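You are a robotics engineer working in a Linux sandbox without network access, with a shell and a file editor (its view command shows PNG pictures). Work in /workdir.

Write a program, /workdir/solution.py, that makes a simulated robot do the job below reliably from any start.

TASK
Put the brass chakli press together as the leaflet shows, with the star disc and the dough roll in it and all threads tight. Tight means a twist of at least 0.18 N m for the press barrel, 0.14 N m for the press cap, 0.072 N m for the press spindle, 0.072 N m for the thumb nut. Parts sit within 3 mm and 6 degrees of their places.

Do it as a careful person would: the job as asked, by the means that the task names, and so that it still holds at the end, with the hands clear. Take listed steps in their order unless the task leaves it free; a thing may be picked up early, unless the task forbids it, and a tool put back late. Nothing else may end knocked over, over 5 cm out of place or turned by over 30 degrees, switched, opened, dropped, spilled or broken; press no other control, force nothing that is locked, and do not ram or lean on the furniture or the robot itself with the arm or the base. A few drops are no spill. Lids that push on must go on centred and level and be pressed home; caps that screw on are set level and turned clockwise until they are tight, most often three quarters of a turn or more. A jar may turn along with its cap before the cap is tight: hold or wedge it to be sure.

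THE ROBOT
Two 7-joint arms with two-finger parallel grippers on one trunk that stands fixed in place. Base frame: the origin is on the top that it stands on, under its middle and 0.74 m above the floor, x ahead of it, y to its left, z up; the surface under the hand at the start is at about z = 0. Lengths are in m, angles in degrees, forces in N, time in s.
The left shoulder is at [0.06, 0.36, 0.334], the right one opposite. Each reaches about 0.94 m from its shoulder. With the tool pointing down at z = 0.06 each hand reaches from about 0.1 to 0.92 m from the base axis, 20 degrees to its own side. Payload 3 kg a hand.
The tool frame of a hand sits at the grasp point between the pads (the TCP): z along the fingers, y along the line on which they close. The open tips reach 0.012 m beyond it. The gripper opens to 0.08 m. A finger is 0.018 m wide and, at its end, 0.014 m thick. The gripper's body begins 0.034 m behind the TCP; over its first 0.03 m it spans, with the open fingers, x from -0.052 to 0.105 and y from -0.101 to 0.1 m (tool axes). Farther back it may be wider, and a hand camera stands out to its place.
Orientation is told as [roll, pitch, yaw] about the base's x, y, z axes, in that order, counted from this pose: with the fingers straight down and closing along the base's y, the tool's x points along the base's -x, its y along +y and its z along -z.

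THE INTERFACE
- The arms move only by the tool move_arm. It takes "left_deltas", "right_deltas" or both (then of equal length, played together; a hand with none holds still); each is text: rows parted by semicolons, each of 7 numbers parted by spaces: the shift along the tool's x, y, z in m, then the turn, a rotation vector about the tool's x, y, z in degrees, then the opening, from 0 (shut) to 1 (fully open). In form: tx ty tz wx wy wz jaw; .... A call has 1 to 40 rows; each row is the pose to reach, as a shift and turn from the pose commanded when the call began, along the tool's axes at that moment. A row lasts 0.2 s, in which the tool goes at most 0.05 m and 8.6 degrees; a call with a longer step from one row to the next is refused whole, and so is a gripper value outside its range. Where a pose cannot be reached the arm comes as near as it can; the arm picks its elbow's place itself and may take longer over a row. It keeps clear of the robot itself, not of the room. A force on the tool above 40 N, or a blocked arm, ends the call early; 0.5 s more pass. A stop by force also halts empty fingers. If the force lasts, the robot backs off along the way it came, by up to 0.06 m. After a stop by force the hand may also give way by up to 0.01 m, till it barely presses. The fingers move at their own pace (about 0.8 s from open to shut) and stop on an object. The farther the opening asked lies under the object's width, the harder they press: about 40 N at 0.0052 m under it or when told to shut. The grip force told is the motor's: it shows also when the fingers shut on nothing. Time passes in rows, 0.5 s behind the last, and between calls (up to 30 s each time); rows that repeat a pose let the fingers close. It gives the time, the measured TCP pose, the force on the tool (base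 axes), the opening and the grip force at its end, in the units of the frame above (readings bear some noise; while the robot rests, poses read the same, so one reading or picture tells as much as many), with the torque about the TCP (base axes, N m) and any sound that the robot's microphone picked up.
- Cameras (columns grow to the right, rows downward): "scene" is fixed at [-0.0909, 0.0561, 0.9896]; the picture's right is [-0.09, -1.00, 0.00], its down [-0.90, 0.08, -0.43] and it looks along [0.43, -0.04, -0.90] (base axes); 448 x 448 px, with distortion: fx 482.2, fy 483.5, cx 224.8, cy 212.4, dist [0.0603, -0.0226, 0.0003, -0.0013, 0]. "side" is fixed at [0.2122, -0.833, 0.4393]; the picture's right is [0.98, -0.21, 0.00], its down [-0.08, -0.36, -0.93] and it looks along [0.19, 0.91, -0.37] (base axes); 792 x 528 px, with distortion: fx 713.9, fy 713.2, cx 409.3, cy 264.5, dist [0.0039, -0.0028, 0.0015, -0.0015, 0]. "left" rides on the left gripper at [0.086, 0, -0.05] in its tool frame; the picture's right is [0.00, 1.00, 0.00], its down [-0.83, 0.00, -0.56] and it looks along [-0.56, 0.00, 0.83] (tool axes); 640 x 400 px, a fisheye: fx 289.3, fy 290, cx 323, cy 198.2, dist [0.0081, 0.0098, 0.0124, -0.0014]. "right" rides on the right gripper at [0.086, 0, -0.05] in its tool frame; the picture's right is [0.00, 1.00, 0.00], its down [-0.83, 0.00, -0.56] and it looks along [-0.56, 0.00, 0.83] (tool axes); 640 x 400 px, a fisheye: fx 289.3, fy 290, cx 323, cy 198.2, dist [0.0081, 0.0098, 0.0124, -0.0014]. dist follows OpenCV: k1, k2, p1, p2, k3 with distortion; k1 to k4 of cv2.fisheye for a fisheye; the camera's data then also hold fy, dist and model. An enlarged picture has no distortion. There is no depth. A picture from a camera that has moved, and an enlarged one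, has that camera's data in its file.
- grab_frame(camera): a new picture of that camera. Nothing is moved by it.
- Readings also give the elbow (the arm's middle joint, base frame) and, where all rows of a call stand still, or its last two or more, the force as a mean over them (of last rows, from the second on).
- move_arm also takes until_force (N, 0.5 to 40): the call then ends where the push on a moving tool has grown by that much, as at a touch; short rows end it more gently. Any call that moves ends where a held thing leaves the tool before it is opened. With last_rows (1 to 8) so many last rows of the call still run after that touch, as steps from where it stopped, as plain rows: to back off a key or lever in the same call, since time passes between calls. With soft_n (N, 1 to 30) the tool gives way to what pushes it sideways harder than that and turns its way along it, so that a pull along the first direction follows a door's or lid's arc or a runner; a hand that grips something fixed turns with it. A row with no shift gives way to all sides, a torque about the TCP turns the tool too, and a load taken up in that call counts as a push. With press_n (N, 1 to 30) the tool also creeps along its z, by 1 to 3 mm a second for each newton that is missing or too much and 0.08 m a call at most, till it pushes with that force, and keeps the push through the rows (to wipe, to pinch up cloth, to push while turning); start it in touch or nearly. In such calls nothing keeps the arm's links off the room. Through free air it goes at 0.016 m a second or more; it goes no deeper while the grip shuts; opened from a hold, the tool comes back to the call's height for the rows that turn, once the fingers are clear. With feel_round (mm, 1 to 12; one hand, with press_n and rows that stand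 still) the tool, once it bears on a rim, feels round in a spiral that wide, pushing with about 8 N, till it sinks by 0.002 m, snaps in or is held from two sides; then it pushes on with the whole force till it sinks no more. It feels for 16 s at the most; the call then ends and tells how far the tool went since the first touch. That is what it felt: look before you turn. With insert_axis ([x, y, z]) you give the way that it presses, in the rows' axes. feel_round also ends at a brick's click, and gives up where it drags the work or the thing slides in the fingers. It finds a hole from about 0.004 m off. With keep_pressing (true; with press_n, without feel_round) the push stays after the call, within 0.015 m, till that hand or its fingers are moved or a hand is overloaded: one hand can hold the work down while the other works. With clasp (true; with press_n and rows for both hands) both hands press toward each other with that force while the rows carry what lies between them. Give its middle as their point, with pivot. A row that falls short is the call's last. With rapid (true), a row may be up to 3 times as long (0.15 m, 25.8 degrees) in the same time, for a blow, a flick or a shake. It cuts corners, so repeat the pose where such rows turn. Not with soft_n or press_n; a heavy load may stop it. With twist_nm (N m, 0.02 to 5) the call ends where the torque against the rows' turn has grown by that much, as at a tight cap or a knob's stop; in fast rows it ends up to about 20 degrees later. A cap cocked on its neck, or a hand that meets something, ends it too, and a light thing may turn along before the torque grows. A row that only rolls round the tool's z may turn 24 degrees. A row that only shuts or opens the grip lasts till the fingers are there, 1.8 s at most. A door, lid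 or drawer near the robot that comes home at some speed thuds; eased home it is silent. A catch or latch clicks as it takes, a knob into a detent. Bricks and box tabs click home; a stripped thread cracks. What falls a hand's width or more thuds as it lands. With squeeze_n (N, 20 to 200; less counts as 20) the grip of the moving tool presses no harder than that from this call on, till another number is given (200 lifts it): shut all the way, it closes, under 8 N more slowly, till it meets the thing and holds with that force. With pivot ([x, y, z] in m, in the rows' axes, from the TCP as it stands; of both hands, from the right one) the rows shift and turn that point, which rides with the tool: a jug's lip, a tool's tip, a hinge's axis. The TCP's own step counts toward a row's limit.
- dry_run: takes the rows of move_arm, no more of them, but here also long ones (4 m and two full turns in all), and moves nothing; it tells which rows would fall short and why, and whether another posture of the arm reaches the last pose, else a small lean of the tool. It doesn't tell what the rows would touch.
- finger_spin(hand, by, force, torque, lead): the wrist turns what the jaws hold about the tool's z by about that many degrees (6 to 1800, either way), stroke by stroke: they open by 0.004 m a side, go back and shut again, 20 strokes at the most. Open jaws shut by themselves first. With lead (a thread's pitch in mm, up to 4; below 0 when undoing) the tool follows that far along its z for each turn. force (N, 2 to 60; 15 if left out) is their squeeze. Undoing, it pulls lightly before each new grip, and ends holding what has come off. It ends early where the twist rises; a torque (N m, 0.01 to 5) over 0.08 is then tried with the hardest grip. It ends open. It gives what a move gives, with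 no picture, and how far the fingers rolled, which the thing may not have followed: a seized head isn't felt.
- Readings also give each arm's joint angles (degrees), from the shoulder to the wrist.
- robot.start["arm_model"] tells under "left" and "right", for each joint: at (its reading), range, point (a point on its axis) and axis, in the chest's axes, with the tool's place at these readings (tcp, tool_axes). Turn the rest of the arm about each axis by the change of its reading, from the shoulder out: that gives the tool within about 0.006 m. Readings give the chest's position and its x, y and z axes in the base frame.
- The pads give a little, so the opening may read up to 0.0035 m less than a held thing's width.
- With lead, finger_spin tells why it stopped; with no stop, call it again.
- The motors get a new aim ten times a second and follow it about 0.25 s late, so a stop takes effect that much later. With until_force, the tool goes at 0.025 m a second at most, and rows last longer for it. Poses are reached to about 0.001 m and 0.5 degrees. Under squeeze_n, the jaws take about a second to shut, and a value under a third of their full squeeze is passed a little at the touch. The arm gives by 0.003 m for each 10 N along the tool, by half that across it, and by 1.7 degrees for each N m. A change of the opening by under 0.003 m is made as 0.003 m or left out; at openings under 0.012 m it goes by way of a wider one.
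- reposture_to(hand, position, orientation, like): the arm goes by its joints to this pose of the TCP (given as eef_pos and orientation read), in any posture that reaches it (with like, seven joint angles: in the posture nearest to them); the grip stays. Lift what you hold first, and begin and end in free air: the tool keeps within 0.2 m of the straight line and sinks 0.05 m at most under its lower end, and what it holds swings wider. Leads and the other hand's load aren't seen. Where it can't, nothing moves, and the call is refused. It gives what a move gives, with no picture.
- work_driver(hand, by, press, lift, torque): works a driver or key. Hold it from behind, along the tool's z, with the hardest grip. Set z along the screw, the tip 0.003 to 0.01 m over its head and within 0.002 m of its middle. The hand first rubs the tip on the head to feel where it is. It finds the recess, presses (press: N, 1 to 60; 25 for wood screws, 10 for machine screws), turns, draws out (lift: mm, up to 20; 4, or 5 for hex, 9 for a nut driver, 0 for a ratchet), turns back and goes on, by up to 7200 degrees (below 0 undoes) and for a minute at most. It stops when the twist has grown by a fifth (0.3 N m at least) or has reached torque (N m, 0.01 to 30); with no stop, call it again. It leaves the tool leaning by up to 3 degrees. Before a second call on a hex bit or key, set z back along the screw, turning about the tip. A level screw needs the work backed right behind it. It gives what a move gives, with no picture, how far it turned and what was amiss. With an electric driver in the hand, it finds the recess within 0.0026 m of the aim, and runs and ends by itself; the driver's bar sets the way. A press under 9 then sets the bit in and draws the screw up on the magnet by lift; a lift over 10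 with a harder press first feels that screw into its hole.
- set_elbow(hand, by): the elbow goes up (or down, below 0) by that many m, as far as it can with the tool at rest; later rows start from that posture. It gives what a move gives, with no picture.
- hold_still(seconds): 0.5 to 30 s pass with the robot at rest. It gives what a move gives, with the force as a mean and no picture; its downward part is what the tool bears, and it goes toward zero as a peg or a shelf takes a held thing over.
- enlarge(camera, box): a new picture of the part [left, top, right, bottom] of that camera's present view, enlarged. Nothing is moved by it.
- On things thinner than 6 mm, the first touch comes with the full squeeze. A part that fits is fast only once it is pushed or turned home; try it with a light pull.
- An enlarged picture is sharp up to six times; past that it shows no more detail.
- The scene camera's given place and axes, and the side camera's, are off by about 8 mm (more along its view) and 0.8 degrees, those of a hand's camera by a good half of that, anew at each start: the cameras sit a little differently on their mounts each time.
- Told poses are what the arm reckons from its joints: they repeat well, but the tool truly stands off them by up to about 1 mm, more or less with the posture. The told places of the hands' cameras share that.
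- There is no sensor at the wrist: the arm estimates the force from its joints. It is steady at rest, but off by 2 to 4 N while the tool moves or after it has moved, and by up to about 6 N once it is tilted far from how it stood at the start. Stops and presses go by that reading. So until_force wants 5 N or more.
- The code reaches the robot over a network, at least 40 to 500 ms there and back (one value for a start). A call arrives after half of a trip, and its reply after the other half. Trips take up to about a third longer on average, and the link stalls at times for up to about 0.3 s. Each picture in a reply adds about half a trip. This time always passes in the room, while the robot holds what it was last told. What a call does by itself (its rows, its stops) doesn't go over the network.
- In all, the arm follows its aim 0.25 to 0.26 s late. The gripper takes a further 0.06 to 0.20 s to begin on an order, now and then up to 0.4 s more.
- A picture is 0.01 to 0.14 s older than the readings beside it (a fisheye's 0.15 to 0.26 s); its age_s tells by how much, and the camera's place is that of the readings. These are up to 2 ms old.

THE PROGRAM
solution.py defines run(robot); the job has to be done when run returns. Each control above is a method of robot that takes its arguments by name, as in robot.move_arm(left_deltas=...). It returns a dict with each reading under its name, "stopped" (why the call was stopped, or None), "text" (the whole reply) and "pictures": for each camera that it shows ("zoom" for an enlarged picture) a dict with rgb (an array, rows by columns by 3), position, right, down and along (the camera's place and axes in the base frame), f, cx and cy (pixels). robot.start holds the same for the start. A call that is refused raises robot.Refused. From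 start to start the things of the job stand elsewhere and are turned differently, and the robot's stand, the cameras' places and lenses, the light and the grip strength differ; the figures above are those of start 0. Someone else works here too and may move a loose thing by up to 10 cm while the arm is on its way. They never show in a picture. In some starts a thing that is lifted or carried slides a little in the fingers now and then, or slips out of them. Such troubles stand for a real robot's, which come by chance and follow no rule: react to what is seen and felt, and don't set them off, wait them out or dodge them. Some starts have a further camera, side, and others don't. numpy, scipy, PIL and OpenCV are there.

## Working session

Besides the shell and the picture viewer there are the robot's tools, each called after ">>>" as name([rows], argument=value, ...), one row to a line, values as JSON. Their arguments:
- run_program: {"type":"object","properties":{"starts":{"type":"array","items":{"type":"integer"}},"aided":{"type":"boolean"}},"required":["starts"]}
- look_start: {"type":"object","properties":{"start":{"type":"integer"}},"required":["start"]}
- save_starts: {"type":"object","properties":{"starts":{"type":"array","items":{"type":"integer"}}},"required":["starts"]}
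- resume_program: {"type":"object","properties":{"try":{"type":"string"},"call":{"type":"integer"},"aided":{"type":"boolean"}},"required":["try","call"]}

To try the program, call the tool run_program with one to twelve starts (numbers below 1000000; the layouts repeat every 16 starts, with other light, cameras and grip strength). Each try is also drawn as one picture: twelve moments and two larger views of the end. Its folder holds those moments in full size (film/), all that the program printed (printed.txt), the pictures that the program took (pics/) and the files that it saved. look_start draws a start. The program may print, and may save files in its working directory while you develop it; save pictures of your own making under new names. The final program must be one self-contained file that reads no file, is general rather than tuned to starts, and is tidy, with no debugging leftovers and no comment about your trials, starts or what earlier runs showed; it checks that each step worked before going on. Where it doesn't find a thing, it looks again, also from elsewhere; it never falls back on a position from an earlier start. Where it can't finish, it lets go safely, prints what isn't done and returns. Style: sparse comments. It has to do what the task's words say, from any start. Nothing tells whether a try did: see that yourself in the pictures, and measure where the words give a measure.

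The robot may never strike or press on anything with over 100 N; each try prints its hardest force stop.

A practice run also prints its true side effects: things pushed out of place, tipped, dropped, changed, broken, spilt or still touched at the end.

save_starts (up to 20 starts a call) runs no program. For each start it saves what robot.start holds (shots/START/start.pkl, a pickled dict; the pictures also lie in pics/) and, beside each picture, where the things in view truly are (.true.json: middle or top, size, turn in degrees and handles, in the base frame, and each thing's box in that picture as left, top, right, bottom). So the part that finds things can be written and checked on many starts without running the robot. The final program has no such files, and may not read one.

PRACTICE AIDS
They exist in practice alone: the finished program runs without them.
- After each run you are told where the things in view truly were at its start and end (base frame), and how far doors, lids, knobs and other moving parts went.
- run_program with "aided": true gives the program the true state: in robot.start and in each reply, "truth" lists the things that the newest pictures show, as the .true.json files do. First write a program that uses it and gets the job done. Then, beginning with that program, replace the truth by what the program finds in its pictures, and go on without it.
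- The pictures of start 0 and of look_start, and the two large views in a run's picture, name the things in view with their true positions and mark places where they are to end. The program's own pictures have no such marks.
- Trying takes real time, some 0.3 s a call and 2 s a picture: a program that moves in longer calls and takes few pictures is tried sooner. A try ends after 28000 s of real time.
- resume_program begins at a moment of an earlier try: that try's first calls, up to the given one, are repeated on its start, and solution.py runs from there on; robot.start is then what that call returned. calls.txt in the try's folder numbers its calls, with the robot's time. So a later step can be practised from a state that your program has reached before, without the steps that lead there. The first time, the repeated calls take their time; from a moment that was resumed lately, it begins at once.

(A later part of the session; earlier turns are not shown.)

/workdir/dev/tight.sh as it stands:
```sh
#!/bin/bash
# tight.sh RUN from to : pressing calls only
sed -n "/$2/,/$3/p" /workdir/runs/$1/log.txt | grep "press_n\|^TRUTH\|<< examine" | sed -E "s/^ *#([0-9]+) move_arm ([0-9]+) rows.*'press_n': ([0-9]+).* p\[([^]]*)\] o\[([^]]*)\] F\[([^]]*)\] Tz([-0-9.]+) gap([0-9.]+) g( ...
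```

```bash
cd /workdir
for r in 048_start1 048_start3; do dev/tight.sh $r "CHECKPOINT crank" "CHECKPOINT thumb" | grep -v TRUTH | cut -c1-130; done; sed -n '/CHECKPOINT crank/,$p' runs/048_start3/log.txt | grep "^<<" | grep -v "likely\|fit(" | cut -c1-200 | head -40
```

```text
832 r32 P6 p 0.2978, 0.1306, 0.2037 o -0.1, -0.1, 137.5 F 0.2, 1.9, 4.5 T -0.23 0.0214 g43.0
838 r14 P6 p 0.2983, 0.1294, 0.202 o -0.4, 0.1, 120.4 F -0.9, 1.6, 5.1 T -0.05 0.0217 g43.2
844 r14 P6 p 0.298, 0.1296, 0.2019 o -0.1, 0.1, 122.4 F 1.1, 1.8, 4.6 T -0.04 0.0220 g43.3
850 r14 P6 p 0.2986, 0.1296, 0.2007 o -0.1, 0.2, 126.4 F 1.1, 1.0, 6.4 T -0.08 0.0220 g43.0
856 r14 P6 p 0.2984, 0.1299, 0.2005 o 0.0, 0.7, 129.5 F 0.4, -0.3, 6.2 T -0.10 0.0214 g42.9
862 r14 P6 p 0.2984, 0.1297, 0.2001 o 0.0, 0.1, 131.7 F -2.1, 1.5, 7.6 T -0.15 0.0220 g43.5
868 r14 P6 p 0.2986, 0.1296, 0.1985 o 0.1, 0.4, 134.8 F -1.3, 3.5, 7.0 T -0.17 0.0214 g43.3
874 r14 P6 p 0.2989, 0.129, 0.1981 o -0.7, 0.3, 135.8 F -1.8, 2.4, 6.8 T 0.09 0.0217 g43.0
880 r12 P6 p 0.2989, 0.1296, 0.1976 o 0.1, 0.1, -172.5 F -2.2, 2.2, 5.1 T -0.16 0.0220 g43.0
895 r4 P18 p 0.2987, 0.1294, 0.1968 o 0.2, -0.1, -9.3 F -2.4, 2.5, 17.3 T -0.15 0.0217 g43.2
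896 r4 P18 p 0.2988, 0.1294, 0.1967 o 0.1, 0.2, -39.1 F -0.3, 2.1, 16.4 T -0.31 0.0217 g42.7
897 r4 P18 p 0.2987, 0.1292, 0.1967 o 0.1, -0.1, -69.0 F 0.5, -1.9, 14.4 T -0.30 0.0217 g42.6
898 r4 P18 p 0.2989, 0.1294, 0.1954 o 0.0, 0.0, -99.2 F -1.7, 1.3, 17.6 T -0.03 0.0220 g42.9
899 r4 P18 p 0.2988, 0.1296, 0.1947 o 0.1, -0.1, -128.9 F 0.7, 0.5, 16.0 T -0.08 0.0220 g43.3
900 r4 P18 p 0.2988, 0.1285, 0.1947 o 0.0, -0.1, -159.0 F 0.4, 2.0, 18.7 T -0.30 0.0220 g43.4
901 r4 P18 p 0.299, 0.1301, 0.1947 o 0.0, 0.1, 171.6 F 0.4, 2.0, 19.7 T -0.18 0.0220 g42.6
902 r4 P18 p 0.2988, 0.1299, 0.1947 o 0.0, 0.2, 141.5 F 1.2, -0.2, 16.5 T -0.09 0.0220 g43.1
908 r4 P18 p 0.2994, 0.1293, 0.1963 o -0.1, 0.1, -8.5 F -2.0, 0.1, 17.1 T -0.11 0.0214 g42.9
909 r4 P18 p 0.2998, 0.1293, 0.1957 o 0.0, 0.3, -38.4 F -0.3, -0.1, 18.0 T -0.22 0.0214 g43.0
910 r4 P18 p 0.2998, 0.1292, 0.1954 o 0.1, 0.1, -68.4 F 0.1, 1.4, 17.1 T -0.13 0.0214 g42.9
911 r4 P18 p 0.2994, 0.1288, 0.1948 o -0.1, 0.3, -98.4 F -1.2, 1.6, 16.1 T -0.11 0.0214 g43.2
912 r4 P18 p 0.2999, 0.129, 0.1946 o 0.1, 0.2, -128.3 F 1.4, -1.3, 14.9 T -0.17 0.0217 g43.1
913 r4 P18 p 0.2992, 0.1288, 0.1946 o 0.0, 0.1, -158.0 F -0.8, 0.0, 18.9 T -0.25 0.0217 g42.4
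914 r4 P18 p 0.3, 0.129, 0.1946 o 0.0, -0.1, 172.1 F 0.2, 1.0, 19.2 T -0.15 0.0217 g43.0
915 r4 P18 p 0.2994, 0.1292, 0.1944 o 0.0, 0.0, 142.3 F -1.5, -0.2, 16.6 T -0.22 0.0217 g42.6
<< examine 0.3s thumb nut  foot [299.3 129.  183.1] lean 0.0 axis [ 0. -0.  1.] head 2.9 q 0.84
680 r32 P6 p 0.2878, 0.0287, 0.2033 o -0.2, -1.5, 133.6 F -1.4, -1.9, 6.1 T -0.18 0.0218 g32.4
686 r14 P6 p 0.2877, 0.0283, 0.2019 o 0.3, 0.5, 133.9 F 2.0, -1.3, 5.2 T -0.25 0.0221 g32.0
692 r14 P6 p 0.2882, 0.0277, 0.2006 o 0.0, 0.2, 134.5 F -0.5, -1.4, 6.4 T -0.24 0.0223 g32.2
698 r14 P6 p 0.2877, 0.0283, 0.2005 o 0.0, -0.3, 136.2 F -0.2, -0.4, 4.5 T -0.11 0.0218 g32.0
704 r14 P6 p 0.2876, 0.0283, 0.1996 o 0.1, 0.5, 137.8 F -0.1, 1.4, 6.2 T -0.17 0.0221 g31.8
710 r14 P6 p 0.2879, 0.0276, 0.1992 o -0.3, 0.7, 138.3 F 0.4, -0.1, 5.7 T -0.16 0.0221 g31.9
716 r14 P6 p 0.2882, 0.0274, 0.1989 o -0.4, 0.0, 137.6 F -1.7, 1.7, 7.0 T -0.06 0.0216 g32.0
722 r14 P6 p 0.2879, 0.0279, 0.1979 o 0.0, 0.4, 139.6 F 1.1, -1.1, 5.7 T -0.04 0.0221 g31.9
728 r12 P6 p 0.2881, 0.0279, 0.198 o 0.0, -0.2, -169.6 F -0.2, -1.2, 2.6 T -0.08 0.0218 g32.2
743 r4 P18 p 0.2883, 0.0276, 0.1971 o 0.1, -0.5, -9.2 F -2.6, 0.9, 15.3 T -0.06 0.0216 g32.0
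744 r4 P18 p 0.2882, 0.0272, 0.1967 o 0.0, -0.3, -38.8 F -1.8, 1.5, 18.4 T -0.32 0.0216 g31.9
745 r4 P18 p 0.2881, 0.0269, 0.1957 o 0.4, -0.2, -69.0 F 2.4, -2.1, 14.5 T -0.35 0.0216 g31.6
746 r4 P18 p 0.2882, 0.0265, 0.1943 o 0.3, -0.1, -98.9 F -0.4, 0.3, 16.1 T -0.26 0.0218 g31.9
747 r4 P18 p 0.2882, 0.0267, 0.1944 o 0.1, 0.0, -128.5 F 0.9, 0.0, 18.6 T -0.32 0.0218 g32.3
748 r4 P18 p 0.288, 0.0266, 0.1944 o 0.0, 0.2, -158.5 F -2.0, -3.3, 16.5 T -0.33 0.0218 g32.2
749 r4 P18 p 0.2881, 0.0264, 0.1944 o 0.0, 0.3, 171.6 F -0.1, 0.0, 18.4 T -0.20 0.0218 g32.2
750 r4 P18 p 0.2879, 0.026, 0.1944 o -0.1, 0.2, 141.5 F -0.2, 1.8, 19.7 T -0.29 0.0218 g31.6
756 r4 P18 p 0.2883, 0.0245, 0.1959 o -0.1, -0.5, -9.6 F -0.8, -0.3, 17.7 T -0.35 0.0216 g31.7
757 r4 P18 p 0.2884, 0.0245, 0.1951 o 0.1, -0.4, -39.4 F -2.6, -0.7, 15.9 T -0.42 0.0216 g32.0
758 r4 P18 p 0.2883, 0.0246, 0.1943 o -0.1, -0.6, -69.5 F -1.1, 1.1, 16.7 T -0.34 0.0216 g32.0
759 r4 P18 p 0.2884, 0.0249, 0.1943 o 0.1, -0.4, -99.4 F 0.3, 1.3, 17.3 T -0.15 0.0216 g31.9
760 r4 P18 p 0.2879, 0.0241, 0.1943 o 0.1, -0.3, -129.3 F 0.0, -0.4, 16.8 T -0.41 0.0216 g31.7
761 r4 P18 p 0.288, 0.0239, 0.1941 o 0.3, -0.2, -159.4 F 0.2, -2.2, 17.4 T -0.22 0.0216 g32.3
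762 r4 P18 p 0.2884, 0.0244, 0.1943 o 0.1, -0.2, 170.8 F 0.9, 1.1, 19.4 T -0.21 0.0216 g32.1
763 r4 P18 p 0.2881, 0.0242, 0.1943 o 0.2, -0.2, 140.9 F -0.6, -1.2, 19.5 T -0.41 0.0216 g32.3
<< examine 0.3s thumb nut  foot [287.7  24.6 183.3] lean 0.0 axis [-0. -0.  1.] head 0.5 q 0.88
<< inspect 0.9s thumb nut  foot [ 241.4 -305.    11.3] lean 90.8 axis [-0.07  -0.997 -0.014] head -94.0 q 0.97
<< plan_pick 2.6s thumb nut  foot [ 241.4 -305.    11.3] lean 90.8 axis [-0.07  -0.997 -0.014] head -94.0 q 0.97 | pick left cost 4.8 around 90 slant 0 open 25
<< pick_up 0.2s 
<< measure_load 0.0s thumb nut  foot [-1.8 -8.9 12.6] lean 90.2 axis [ 0.001  1.    -0.004] head -51.3 q 0.86
<< let_down 0.0s 
<< set_down 0.2s 
<< inspect 0.7s thumb nut  foot [ 232.5 -150.7   20. ] lean 90.7 axis [-0.081 -0.997 -0.012] head -94.6 q 0.79
<< plan_pick 1.4s thumb nut  foot [ 232.5 -150.7   20. ] lean 90.7 axis [-0.081 -0.997 -0.012] head -94.6 q 0.79 | pick left cost 4.4 around 0 slant 65 open 39
<< pick_up 0.1s 
<< measure_load 0.1s thumb nut  foot [-8.5 -0.4 12.6] lean 116.4 axis [ 0.896 -0.004 -0.444] head 179.6 q 0.83
<< let_down 0.0s 
<< set_down 0.1s 
<< inspect 1.1s thumb nut  foot [ 233.1 -120.1    8.3] lean 0.0 axis [ 0. -0.  1.] head 0.0 q 0.88
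<< plan_pick 0.2s thumb nut  foot [ 233.1 -120.1    8.3] lean 0.0 axis [ 0. -0.  1.] head 0.0 q 0.88 | pick left cost 2.9 around 225 slant 0 open 39
<< pick_up 0.2s 
<< fetch 7.7s 
<< measure_load 0.1s thumb nut  foot [ 0.9 -0.1 14.4] lean 179.4 axis [-0.01  -0.003 -1.   ] head 44.8 q 0.99
<< locate_press 0.7s press      foot [286.8  28.1   0.2] lean 0.0 axis [-0. -0.  1.] head -64.6 q 0.55
<< aim 1.3s 
<< wind_for 0.0s 
<< measure_load 0.1s thumb nut  foot [ 1.  -0.1 14.4] lean 178.9 axis [-0.019 -0.003 -1.   ] head 44.8 q 0.93
<< come_down 0.2s 
<< set_on 0.0s 
<< start_thread 0.0s 
<< feel_twist 0.0s 
<< feel_twist 0.0s 
<< feel_twist 0.0s 
<< tighten 0.1s 
<< screw 0.3s 
<< put_on 9.5s 
<< back_off 0.0s 
<< examine 0.3s thumb nut  foot [287.7  24.6 183.3] lean 0.0 axis [-0. -0.  1.] head 0.5 q 0.88
<< at_home 0.0s 
<< complete 9.8s 
<< back_off 0.0s 
<< back_off 0.0s 
<< finish 0.0s 
```

```bash
cd /workdir && ls && wc -l src/*.py && cat src/j_build.py
```

```text
__pycache__
dev
pics
runs
shots
solution.py
src
start0
    99 src/a_geom.py
   107 src/b_arm.py
   210 src/c_hand.py
   136 src/d_shapes.py
   276 src/e_vision.py
   186 src/f_find.py
   211 src/g_motion.py
   256 src/h_grips.py
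   312 src/i_job.py
   353 src/j_build.py
  2146 total


# ---------------------------------------------------------------- building the press

@dataclass
class Step:
    """One picture of the leaflet.

    seat and entry are the heights of the part's foot over the ring's, at home and where it first bears;
    a part with no entry falls into place. push presses a thread while it runs and while it is tightened,
    which is done with the hand deeper on the part where the fingers alone would slide.
    """
    shape: Shape
    seat: float
    entry: float = 0.0
    pitch: float = 0.0
    push: tuple = ()
    deeper: float = 0.0


STEPS = (
    Step(DISC, 3 * MM),
    Step(BARREL, 5 * MM, 9 * MM, 2 * MM, (14, 23), 21.5 * MM),
    Step(DOUGH, 5 * MM),
    Step(PISTON, 54.6 * MM),
    Step(CAP, 85 * MM, 89 * MM, 2 * MM, (12, 24)),
    Step(SPINDLE, 88 * MM, 108 * MM, 5 * MM, (8, 18)),
    Step(CRANK, 170 * MM, 182 * MM),
    Step(NUT, 182.6 * MM, 188.6 * MM, 1 * MM, (6, 18)),
)
STROKE = 240
NEARLY_HOME = 50
TIPS = 12.7 * MM
ATTEMPTS = 8
STILL = np.eye(4)


def clockwise(degrees):
    """Rows that wait for a push to build up and then roll the tool."""
    return [STILL] * 2 + [turn(EZ, a) for a in np.linspace(0, degrees, int(np.ceil(degrees / 20)) + 1)[1:]]


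class Builder(Porter):
    """Puts the parts together."""

    def axis(self, height=0.0):
        return self.room.press[0].where[:3, 3] + (0, 0, height)

    def foot(self, thing):
        return thing.where[2, 3] - self.axis()[2]

    def holding(self, hand, height, yaw):
        """The tool pose that holds the load upright on the axis of the press."""
        local = inverse(hand.load.where)
        return pose(self.axis(height)) @ turn(EZ, yaw - heading(local @ pose(axes=TOOL_DOWN))) @ local

    def lower(self, hand, height, force=6.0):
        return hand.creep(self.holding(hand, height, hand.yaw), force)

    def work_points(self, hand):
        press = self.press_top()
        return np.vstack([press.points[press.points[:, 2] > press.top - 0.04], hand.held.points])[::5]

    def aim(self, hand):
        """Brings the load over the press and measures both."""
        load = hand.load
        depth = load.points[:, 2].max() - LENS[2, 3]
        radius = norm(load.shape.points[:, :2][load.shape.points[:, 2] < 0.02]).max() if load.shape.turned else 0.012
        rise = np.clip(depth * ((LENS[0, 3] + 0.033) / (LENS[0, 3] - radius) - 1), 0.04, 0.11)
        height = self.press_top().shape.height + rise
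        postures = self.room.circle(hand, [self.holding(hand, height, yaw) for yaw in range(0, 360, 20)], 120)
        if postures is None:
            raise Trouble(f"the {hand.name} hand cannot get over the press")
        views = self.views_from(hand, postures, lambda: self.work_points(hand), 0.012)
        self.measure_load(hand, views)
        self.locate_press(views)

    def wind_for(self, hand, low, windings):
        """Rolls the wrist to the first of some windings at which the hand has room at a low pose."""
        tools = [low @ turn(EZ, winding - hand.winding) for winding in windings]
        near = self.room.tool_clearance(tools, hand.opening + 0.012, skip=[t.shape for t in self.room.press])
        if near.max() < 0.002:
            raise Trouble("there is no room for the hand over the press")
        self.room.travel(hand, hand.wound(windings[np.argmax(np.minimum(near, 0.01))]))

    def come_down(self, hand, step):
        """Lowers the load to just over the press, and looks whether both are still as they were."""
        press = self.press_top()
        windings = [-115] if step.entry else sorted(range(-120, 121, 15), key=lambda w: abs(w - hand.winding))
        height = press.shape.height + 5 * MM
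        self.wind_for(hand, self.holding(hand, step.entry or height, hand.yaw), windings)
        if self.lower(hand, height + 3 * MM, 8.0):
            raise Trouble(f"the {step.shape.name} met something over the press")
        hand.rest()
        view = self.room.look(hand, np.vstack([press.points[::5], hand.held.points[::5]]), 0.008)
        seen = fit(press, [view], FINE, (0.002, 0.05))
        if seen.quality < 0.25 or norm(seen.middle - press.middle) > 0.003:
            raise Trouble("the press is not where it was")
        self.measure_load(hand, [view])
        self.lower(hand, height - 2 * MM)

    def drop_in(self, hand, step):
        """Lets the part go with the fingertips just over the rim."""
        height = self.press_top().shape.height + TIPS - hand.load.where[2, 3]
        if self.lower(hand, height, 5.0) and self.foot(hand.held) > height + 4 * MM:
            raise Trouble(f"the {step.shape.name} does not go in")
        hand.release(0.008)

    def set_on(self, hand, step):
        """Sets the part on the start of its thread, feeling round for it if it lands on the rim."""
        limit = step.entry + 2.2 * MM
        self.lower(hand, step.entry - 4 * MM)
        if self.foot(hand.held) > limit:
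            hand.rest()
            self.measure_load(hand, [self.room.look(hand, hand.held.points[::5], 0.008)])
        if self.foot(hand.held) > limit:
            hand.rows([STILL] * 3, press_n=8, feel_round=3)
        if self.foot(hand.held) > limit:
            raise Trouble(f"the {step.shape.name} does not find its thread")

    def slip_on(self, hand, step):
        """Turns the crank under a light push till it finds the square, then rocks it home."""
        self.lower(hand, step.entry - 5 * MM, 5.0)
        for _ in range(9):
            if self.foot(hand.held) < step.entry - 3 * MM:
                break
            hand.strain([turn(EZ, a) for a in np.arange(0, 21, 2.5)], 5)
        else:
            raise Trouble("the crank does not find the square")
        for _ in range(5):
            before = self.foot(hand.held)
            hand.strain([turn(EZ, a) for a in (0, -1.5, -3, -4, -3, -1.5, 0, 1, 0, -1, -1)], 9)
            if self.foot(hand.held) > before - 0.4 * MM:
                break
        hand.release(0.012)

    def start_thread(self, hand, step):
        """The first stroke goes round the axis of the press, wherever the part sits in the fingers."""
        axis, tool, hand.load = pose(self.axis()), hand.tool, None
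        arc = [inverse(tool) @ axis @ turn(EZ, -a) @ inverse(axis) @ tool for a in range(8, STROKE + 1, 8)]
        hand.strain([STILL] * 2 + arc, step.push[0])
        hand.release(0.012)

    def wind_back(self, hand):
        hand.roll(-STROKE / 2 - hand.winding, 22.0)

    def recentre(self, place):
        self.place_press(shift(*place[:2], self.axis()[2]) @ turn(EZ, heading(self.room.press[0].where)))

    @contextlib.contextmanager
    def fresh_hold(self, hand, step, rise):
        """Holds the part for one stroke, so much higher than it is held when it is home."""
        grip = WORKING_GRIPS[step.shape][0]
        self.wind_back(hand)
        hand.move(pointing_down(self.axis(step.seat + rise + grip.where[2, 3]), hand.yaw), pace=0.01)
        hand.grasp(grip.width)
        yield
        self.recentre(hand.tool[:3, 3])
        hand.release(0.012)

    def feel_twist(self, hand, push):
        """One stroke in short steps; gives the mean twist that the wrist feels."""
        twists = []
        for _ in range(STROKE // 30):
            hand.strain(clockwise(30), push) if push else hand.roll(30, 15.0)
            twists.append(-hand.roll_torque)
        return np.mean(twists)

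    def tighten(self, hand, step):
        """Turns on under a hard push till the wrist feels clearly more than its own friction.

        The push holds the ring on the table. Once the thread is home the whole press slips round, at about
        0.011 N m for each newton: well over the twist asked for, and too little to strip anything.
        """
        self.wind_back(hand)
        idle, twists = self.feel_twist(hand, 0), []
        while len(twists) < 2 or np.mean(twists[-2:]) < idle + 0.003 * step.push[1]:
            if len(twists) == 5:
                raise Trouble(f"the {step.shape.name} does not get tight")
            with self.fresh_hold(hand, step, -step.deeper):
                twists.append(self.feel_twist(hand, step.push[1]))

    def screw(self, hand, step, left):
        """Screws home a part that stands on its thread with about so many degrees left."""
        while left > NEARLY_HOME + 20:
            degrees = min(STROKE, left - NEARLY_HOME)
            with self.fresh_hold(hand, step, step.pitch * left / 360):
                hand.strain(clockwise(degrees), step.push[0])
            left -= degrees
        if step.shape is SPINDLE:
            # It has to meet the piston without a push, or it sinks into the dough and lifts the cap.
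            with self.fresh_hold(hand, step, step.pitch * left / 360):
                hand.roll(STROKE / 2)
                hand.strain(clockwise(STROKE / 2), 2)
        self.tighten(hand, step)

    def centre_disc(self, hand):
        """Nudges a disc that lies on the ring's rim into the ring, from all sides."""
        for windings in ((-105, 75, -90, 90), (-15, 0, 15), (-60, 120), (30, 45)):
            low = pointing_down(self.axis(RING.height + TIPS), hand.yaw)
            hand.jaws(FULL_GAP)
            self.wind_for(hand, low, windings)
            hand.creep(pointing_down(low[:3, 3], hand.yaw), 5.0)
            hand.jaws(0.049)
            hand.jaws(FULL_GAP)
            hand.step(shift(z=-0.08))

    def examine(self, hand, step):
        """Looks at the press from above; gives the part if it stands square on it, at whatever height."""
        shape, press = step.shape, self.press_top()
        part = self.note(Thing(shape, pose(self.axis(step.seat))))
        whole = Thing(stack([(press.shape, 0), (shape, step.seat)]), pose(self.axis()))
        views = self.close_views(hand, whole, 0.012 if shape.turned else 0.04)
        self.forget(shape)
        if shape is DISC:
            star = find_star(views, self.axis())
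            return None if star is None else Thing(DISC, pose(star - (0, 0, DISC.height / 2)))
        if shape in (DOUGH, PISTON):
            heights = part.top + np.arange(-12, 12.1, 0.5) * MM
            rim, clarity = rim_height(views, self.axis(press.shape.height), 0.0195 if shape is DOUGH else 0.0065, heights)
            return Thing(shape, shift(z=rim - part.top) @ part.where, clarity) if clarity > 0.22 else None
        starts = [part.moved(shift(z=z)).spun(a) for z in np.arange(0, step.entry - step.seat + 1 * MM, 4 * MM)
                  for a in range(0, 360, 360 if shape.turned else 20)]
        part = best_fit(fit(t, views, CLOSING_IN[2:], (0.003, (0.05, 0.05, 10)), 0.15 * MM) for t in starts)
        return part if part.quality > 0.35 and norm((part.where[:3, 3] - self.axis())[:2]) < 0.005 else None

    def put_on(self, step):
        """Fetches the part and works it into the press."""
        if self.busy.load is None:
            self.fetch(step.shape)
        hand = self.busy
        self.aim(hand)
        self.come_down(hand, step)
        if step.pitch:
            self.set_on(hand, step)
            self.start_thread(hand, step)
            self.screw(hand, step, 360 * (step.entry - step.seat) / step.pitch - STROKE)
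        elif step.entry:
            self.slip_on(hand, step)
        else:
            self.drop_in(hand, step)

    def lift_off(self, hand):
        """Raises the load a little. If the press comes along, the load has caught its thread and is left there."""
        press, low = self.press_top(), hand.tool
        hand.move(shift(z=8 * MM) @ low, pace=0.004)
        hand.rest()
        view = self.room.look(hand, press.points[::5], 0.015)
        stayed, came = (fit(press.moved(shift(z=z)), [view], FINE[2:], (0.001, 1)).quality for z in (0, 7 * MM))
        if came > stayed:
            hand.creep(low)
            hand.load = None

    def back_off(self, hand):
        """Draws the hand back from whatever it is at; it keeps only what it carries."""
        if hand.load is not None and self.press_top().distance(hand.held.points).min() < 2 * MM:
            self.lift_off(hand)
        if hand.load is None:
            hand.release(0.012)
        if hand.tool[2, 3] < 0.26:
            way = shift(z=0.06) @ hand.tool if hand.load else hand.tool @ shift(z=-0.06)
            hand.move(way, pace=0.015)

    def at_home(self, step, part):
        leeway = 6 if step.shape is DOUGH else 1.3 if step.pitch else 2.2
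        return part is not None and abs(self.foot(part) - step.seat) < leeway * MM

    def go_on_with(self, step):
        """Looks whether the part is on the press already, and finishes it there if it can."""
        hand = self.busy
        part = self.examine(hand, step)
        if part is not None and step.shape is DISC and not self.at_home(step, part):
            self.centre_disc(hand)
            return True
        if part is not None and step.pitch and self.foot(part) < step.entry + 1.5 * MM:
            grip = WORKING_GRIPS[step.shape][0]
            self.recentre(part.where[:3, 3])
            low = pointing_down(self.axis(self.foot(part) + grip.where[2, 3]), hand.yaw)
            hand.jaws(grip.width + 0.012)
            self.wind_for(hand, low, [-115])
            if hand.creep(pointing_down(low[:3, 3], hand.yaw)):
                raise Trouble(f"the hand met something on its way to the {step.shape.name}")
            self.screw(hand, step, 360 * max(0.0, self.foot(part) - step.seat) / step.pitch)
            return True
        if part is not None and step.entry and not self.at_home(step, part):
            self.note(part)
        return self.at_home(step, part)

    def recover(self, step):
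        """Finds out afresh where things are; tells whether the part is now thought to be in place."""
        room, hand = self.room, self.busy
        self.back_off(hand)
        if hand.load is not None and hand.pick.rest is None and room.setbacks % 2:
            self.search_press(self.close_views(hand, self.press_top(), 0.12, 0.14))
            return False
        if hand.load is not None:
            self.put_away(hand)
        elif norm(hand.tool[:2, 3] - self.axis()[:2]) < 0.05 and self.go_on_with(step):
            return True
        views = self.survey(hand) + self.survey(hand.other)
        self.search_press(views)
        self.take_stock(views, LOOSE[LOOSE.index(step.shape):])
        return not any(t.shape is step.shape for t in room.things) and self.go_on_with(step)

    def complete(self, step):
        """Does one step of the leaflet, and makes sure of it."""
        room = self.room
        for room.setbacks in range(ATTEMPTS):
            try:
                if not (room.setbacks and self.recover(step)):
                    self.put_on(step)
                self.back_off(self.busy)
                part = self.examine(self.busy, step)
                if not self.at_home(step, part):
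                    raise Trouble(f"the {step.shape.name} is not in its place")
                room.press.append(Thing(step.shape, pose(self.axis(step.seat))))
                self.place_press(pose(self.axis()) @ turn(EZ, heading(part.where)))
                return
            except Trouble as trouble:
                print(f"Setback: {trouble}.")
        raise Trouble(f"the {step.shape.name} could not be fitted")

    def begin(self):
        for self.room.setbacks in range(ATTEMPTS):
            try:
                return self.get_to_know()
            except Trouble as trouble:
                print(f"Setback: {trouble}.")
        raise Trouble("the parts could not be found")

    def finish(self):
        """Puts down whatever is still held and takes both hands away."""
        for act in (self.back_off, self.put_away):
            for hand in self.hands:
                with contextlib.suppress(Trouble):
                    if hand.load is not None or act == self.back_off:
                        act(hand)
        for hand in (self.busy, self.busy.other):
            with contextlib.suppress(Trouble):
                self.room.drive(hand, PARKED)


def run(robot):
    builder, done = Builder(robot), 0
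    try:
        builder.begin()
        for step in STEPS:
            builder.complete(step)
            done += 1
        print("The press is together and its threads are tight.")
    except Trouble as trouble:
        print(f"Stopped, as {trouble}. Not done: {', '.join(step.shape.name for step in STEPS[done:])}.")
    builder.finish()
```

```bash
cd /workdir && cat src/a_geom.py src/c_hand.py
```

```text
"""Puts the brass chakli press together with two arms and their wrist cameras."""
import contextlib
from dataclasses import dataclass, field, replace

import cv2
import numpy as np
from scipy.sparse.csgraph import dijkstra
from scipy.spatial.transform import Rotation

MM = 0.001
EX, EY, EZ = np.eye(3)
HANDS = ("left", "right")
TOOL_DOWN = np.diag([-1.0, 1.0, -1.0])


class Trouble(Exception):
    """A step went wrong in a way that a new look and a new attempt may mend."""


class Refusal(Trouble):
    """The robot did not take a call."""


# ---------------------------------------------------------------- geometry

def unit(v):
    v = np.asarray(v, float)
    return v / np.maximum(np.linalg.norm(v, axis=-1, keepdims=True), 1e-12)


def norm(v):
    return np.linalg.norm(v, axis=-1)


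def pose(position=(0, 0, 0), axes=np.eye(3)):
    t = np.eye(4)
    t[:3, :3], t[:3, 3] = axes, position
    return t


def turn(axis, degrees):
    return pose(axes=Rotation.from_rotvec(unit(axis) * np.radians(degrees)).as_matrix())


def shift(x=0.0, y=0.0, z=0.0):
    return pose((x, y, z))


def twist(six):
    return pose(six[:3], Rotation.from_rotvec(six[3:]).as_matrix())


def inverse(t):
    return pose(-t[:3, :3].T @ t[:3, 3], t[:3, :3].T)


def apply(t, points):
    return np.asarray(points) @ t[:3, :3].T + t[:3, 3]


def angle(a, b):
    return np.degrees(np.arccos(np.clip(np.sum(unit(a) * unit(b), axis=-1), -1, 1)))


def rotvec(axes):
    return Rotation.from_matrix(axes).as_rotvec()


def frame(position, z, x_hint=EX):
    z = unit(z)
    y = np.cross(z, x_hint)
    y = unit(y if norm(y) > 1e-3 else np.cross(z, EY + 0.3 * EZ))
    return pose(position, np.column_stack([np.cross(y, z), y, z]))


def blend(a, b, share):
    axes = a[:3, :3] @ Rotation.from_rotvec(share * rotvec(a[:3, :3].T @ b[:3, :3])).as_matrix()
    return pose(a[:3, 3] + share * (b[:3, 3] - a[:3, 3]), axes)


def pointing_down(position, yaw):
    return pose(position) @ turn(EZ, yaw) @ pose(axes=TOOL_DOWN)


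def heading(t):
    return np.degrees(np.arctan2(t[1, 0], t[0, 0]))


def lean(t):
    return angle(t[:3, 2], EZ)


def ring_of(count, radius, z=0.0):
    a = np.linspace(0, 2 * np.pi, count, endpoint=False)
    return np.column_stack([radius * np.cos(a), radius * np.sin(a), np.full(count, z)])


def wrap(degrees, period=360.0):
    return (degrees + period / 2) % period - period / 2


LENS = pose((0.086, 0, -0.05), np.column_stack([EY, unit((-0.8275, 0, -0.5615)), unit((-0.5615, 0, 0.8275))]))
FULL_GAP = 0.08
PARKED = np.array([20.0, -45.0, 0.0, 105.0, 0.0, 120.0, -45.0])


@dataclass
class View:
    """An undistorted picture with the tool's pose; the hand knows how its camera sits."""
    rgb: np.ndarray
    f: float
    centre: np.ndarray
    hand: "Hand"
    tool: np.ndarray
    gap: float
    shades: np.ndarray
    others: list = field(default_factory=list)
    maps: dict = field(default_factory=dict)

    @property
    def camera(self):
        return self.tool @ LENS @ self.hand.mount

    def project(self, points, camera=None):
        local = apply(inverse(self.camera if camera is None else camera), points)
        return self.centre + self.f * local[..., :2] / np.maximum(local[..., 2:], 1e-4)

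    def inside(self, pixels, border=0):
        size = np.array(self.rgb.shape[1::-1])
        return np.all((pixels >= border) & (pixels <= size - 1 - border), axis=-1)

    def from_tool(self):
        back = inverse(self.tool)
        return replace(self, tool=np.eye(4), shades=self.shades[:0], others=[t.moved(back) for t in self.others])


class Hand:
    """One arm with its gripper and camera. All hands share the newest readings."""

    def __init__(self, robot, name, readings):
        self.robot, self.name, self.readings = robot, name, readings
        start = robot.start
        chest = pose(start["chest position"], np.array(start["chest axes"]).T)
        self.arm = Kinematics(start["arm_model"][name], chest)
        self.lens = {key: start["pictures"][name][key] for key in ("f", "cx", "cy")}
        self.picture_size = np.array(start["pictures"][name]["rgb"].shape[1::-1])
        self.side = np.sign(self.arm.shoulder[1])
        self.mount = np.eye(4)
        self.colours = None
        self.opening = min(FULL_GAP, self.gap)
        self.load = None
        self.pick = None
        self.sunk = 0.0
        self.other = None

    def read(self, key):
        return np.array(self.readings[f"{self.name}_{key}"], float)

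    @property
    def tool(self):
        axes = Rotation.from_euler("xyz", self.read("orientation"), degrees=True).as_matrix()
        return pose(self.read("eef_pos"), axes @ TOOL_DOWN)

    @property
    def joints(self):
        return self.read("joint angles")

    @property
    def winding(self):
        """How far the wrist is rolled clockwise from the middle of its range."""
        return (self.joints[6] - self.arm.easy[6]) * self.arm.roll_sign

    def wound(self, winding):
        return np.append(self.joints[:6], self.arm.easy[6] + winding * self.arm.roll_sign)

    @property
    def yaw(self):
        return heading(self.tool @ pose(axes=TOOL_DOWN))

    @property
    def held(self):
        return self.load.moved(self.tool)

    @property
    def gap(self):
        return float(self.read("finger_gap"))

    @property
    def roll_torque(self):
        return float(self.read("wrist_torque") @ self.tool[:3, 2])

    def call(self, control, **arguments):
        try:
            reply = getattr(self.robot, control)(**arguments)
        except self.robot.Refused as refusal:
            raise Refusal(f"{control} was refused: {refusal}") from refusal
        if "time" in reply:
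            self.readings.update(reply)
        empty = self.gap < 0.004 or self.read("grip_force") < 1 or "left the tool" in (reply.get("stopped") or "")
        if self.load and empty:
            name, self.load = self.load.shape.name, None
            raise Trouble(f"the {name} slipped out of the hand")
        return reply

    def text(self, steps):
        rows = [(*t[:3, 3], *np.degrees(rotvec(t[:3, :3])), self.opening / FULL_GAP) for t in steps]
        return {f"{self.name}_deltas": "; ".join(" ".join(f"{v:.5f}" for v in row) for row in rows)}

    def rows(self, steps, **options):
        """Runs steps given in the tool's own frame; tells why they were stopped, if they were."""
        return self.call("move_arm", **self.text(steps), **options)["stopped"]

    def step(self, change, pace=0.025, spin=7.0, **options):
        degrees = np.degrees(norm(rotvec(change[:3, :3])))
        count = int(np.clip(np.ceil(max(norm(change[:3, 3]) / pace, degrees / spin)), 1, 40))
        return self.rows([blend(np.eye(4), change, k / count) for k in range(1, count + 1)], **options)

    def move(self, goal, **options):
        return self.step(inverse(self.tool) @ goal, **options)

    def creep(self, goal, force=8.0):
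        """Goes straight to the goal, mending its course on the way; tells whether a touch stopped it."""
        for short, pace in ((9 * MM, 5 * MM), (3 * MM, 2 * MM), (0.0, 1.5 * MM)):
            way = goal[:3, 3] - self.tool[:3, 3]
            if short == 0 or norm(way) > short + 2 * MM:
                if self.move(pose(-short * unit(way)) @ goal, pace=pace, spin=2.0, until_force=force):
                    return True
        return False

    def roll(self, degrees, spin=20.0):
        count = int(np.clip(np.ceil(abs(degrees) / spin), 1, 40))
        return self.rows([turn(EZ, degrees * k / count) for k in range(1, count + 1)])

    def strain(self, steps, push):
        """Runs steps under a push along the tool, giving way sideways so that nothing is tipped."""
        self.sunk = push * 0.4 * MM
        stopped = self.rows(steps, press_n=push, soft_n=2)
        if stopped:
            raise Trouble(f"the {self.name} hand was stopped: {stopped}")

    def rest(self, seconds=0.5):
        self.call("hold_still", seconds=seconds)

    def jaws(self, opening):
        self.opening = float(np.clip(opening, 0, FULL_GAP))
        self.rows([np.eye(4)])

    def grasp(self, width):
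        self.jaws(0.0)
        if self.gap > width:
            self.rest()
        if abs(self.gap - width + 0.001) > 0.004:
            raise Trouble(f"the {self.name} hand missed its grip")

    def hug(self, width):
        """Closes on something soft till it presses with a few newtons."""
        for under in (5.5, 8.6, 11.7):
            self.jaws(width - under * MM)
            self.rest()
            if self.read("grip_force") > 2.7:
                return
        raise Trouble(f"the {self.name} hand missed its grip")

    def release(self, spare):
        """Opens the jaws; after a push the arm's aim lies too deep, so it is drawn back as well."""
        self.load = None
        self.jaws(self.gap + spare)
        if self.sunk:
            self.rows([shift(z=-self.sunk - 1 * MM)])
            self.sunk = 0.0

    def repose(self, joints, splits=2):
        """Goes straight by the joints, in halves where the tool would swing wide or the whole is refused."""
        tools = self.arm.forward(np.linspace(self.joints, joints, 21))
        places, goal = tools[:, :3, 3], tools[-1]
        astray = norm(places - np.linspace(places[0], places[-1], 21)).max()
        if astray < 0.16 and places[:, 2].min() > places[[0, -1], 2].min() - 0.035:
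            angles = Rotation.from_matrix(goal[:3, :3] @ TOOL_DOWN).as_euler("xyz", degrees=True)
            try:
                stopped = self.call("reposture_to", hand=self.name, position=goal[:3, 3].tolist(),
                                    orientation=angles.tolist(), like=np.asarray(joints).tolist())["stopped"]
            except Refusal:
                if not splits:
                    raise
                splits -= 1
            else:
                if stopped:
                    raise Trouble(f"the {self.name} arm was stopped: {stopped}")
                return
        self.repose((self.joints + joints) / 2, splits)
        self.repose(joints, splits)

    def look(self, points, margin, others=()):
        """Takes an enlarged picture of some points and a margin round them."""
        local = apply(inverse(self.tool @ LENS @ self.mount), np.atleast_2d(points))
        pixels = self.lens["f"] * np.arctan2(norm(local[:, :2]), local[:, 2])[:, None] * unit(local[:, :2])
        extra = self.lens["f"] * np.arctan2(margin, norm(local))[:, None]
        low, high = (pixels - extra).min(axis=0), (pixels + extra).max(axis=0)
        middle = (low + high) / 2 + (self.lens["cx"], self.lens["cy"])
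        half = np.clip((high - low).max() / 2, 45, self.picture_size[1] / 2)
        middle = np.clip(middle, half, self.picture_size - half)
        box = [int(v) for v in (*(middle - half), *(middle + half))]
        shot = self.call("enlarge", camera=self.name, box=box)["pictures"]["zoom"]
        shades = np.vstack([hand.bulk(hand.joints) for hand in (self, self.other)])
        others = [*others, self.held] if self.load else list(others)
        return View(shot["rgb"], shot["f"], np.array([shot["cx"], shot["cy"]]), self, self.tool, self.gap, shades, others)

    def bulk(self, joints):
        return np.vstack([np.column_stack([self.arm.balls(joints)[0], self.arm.radii]), self.arm.column])
```

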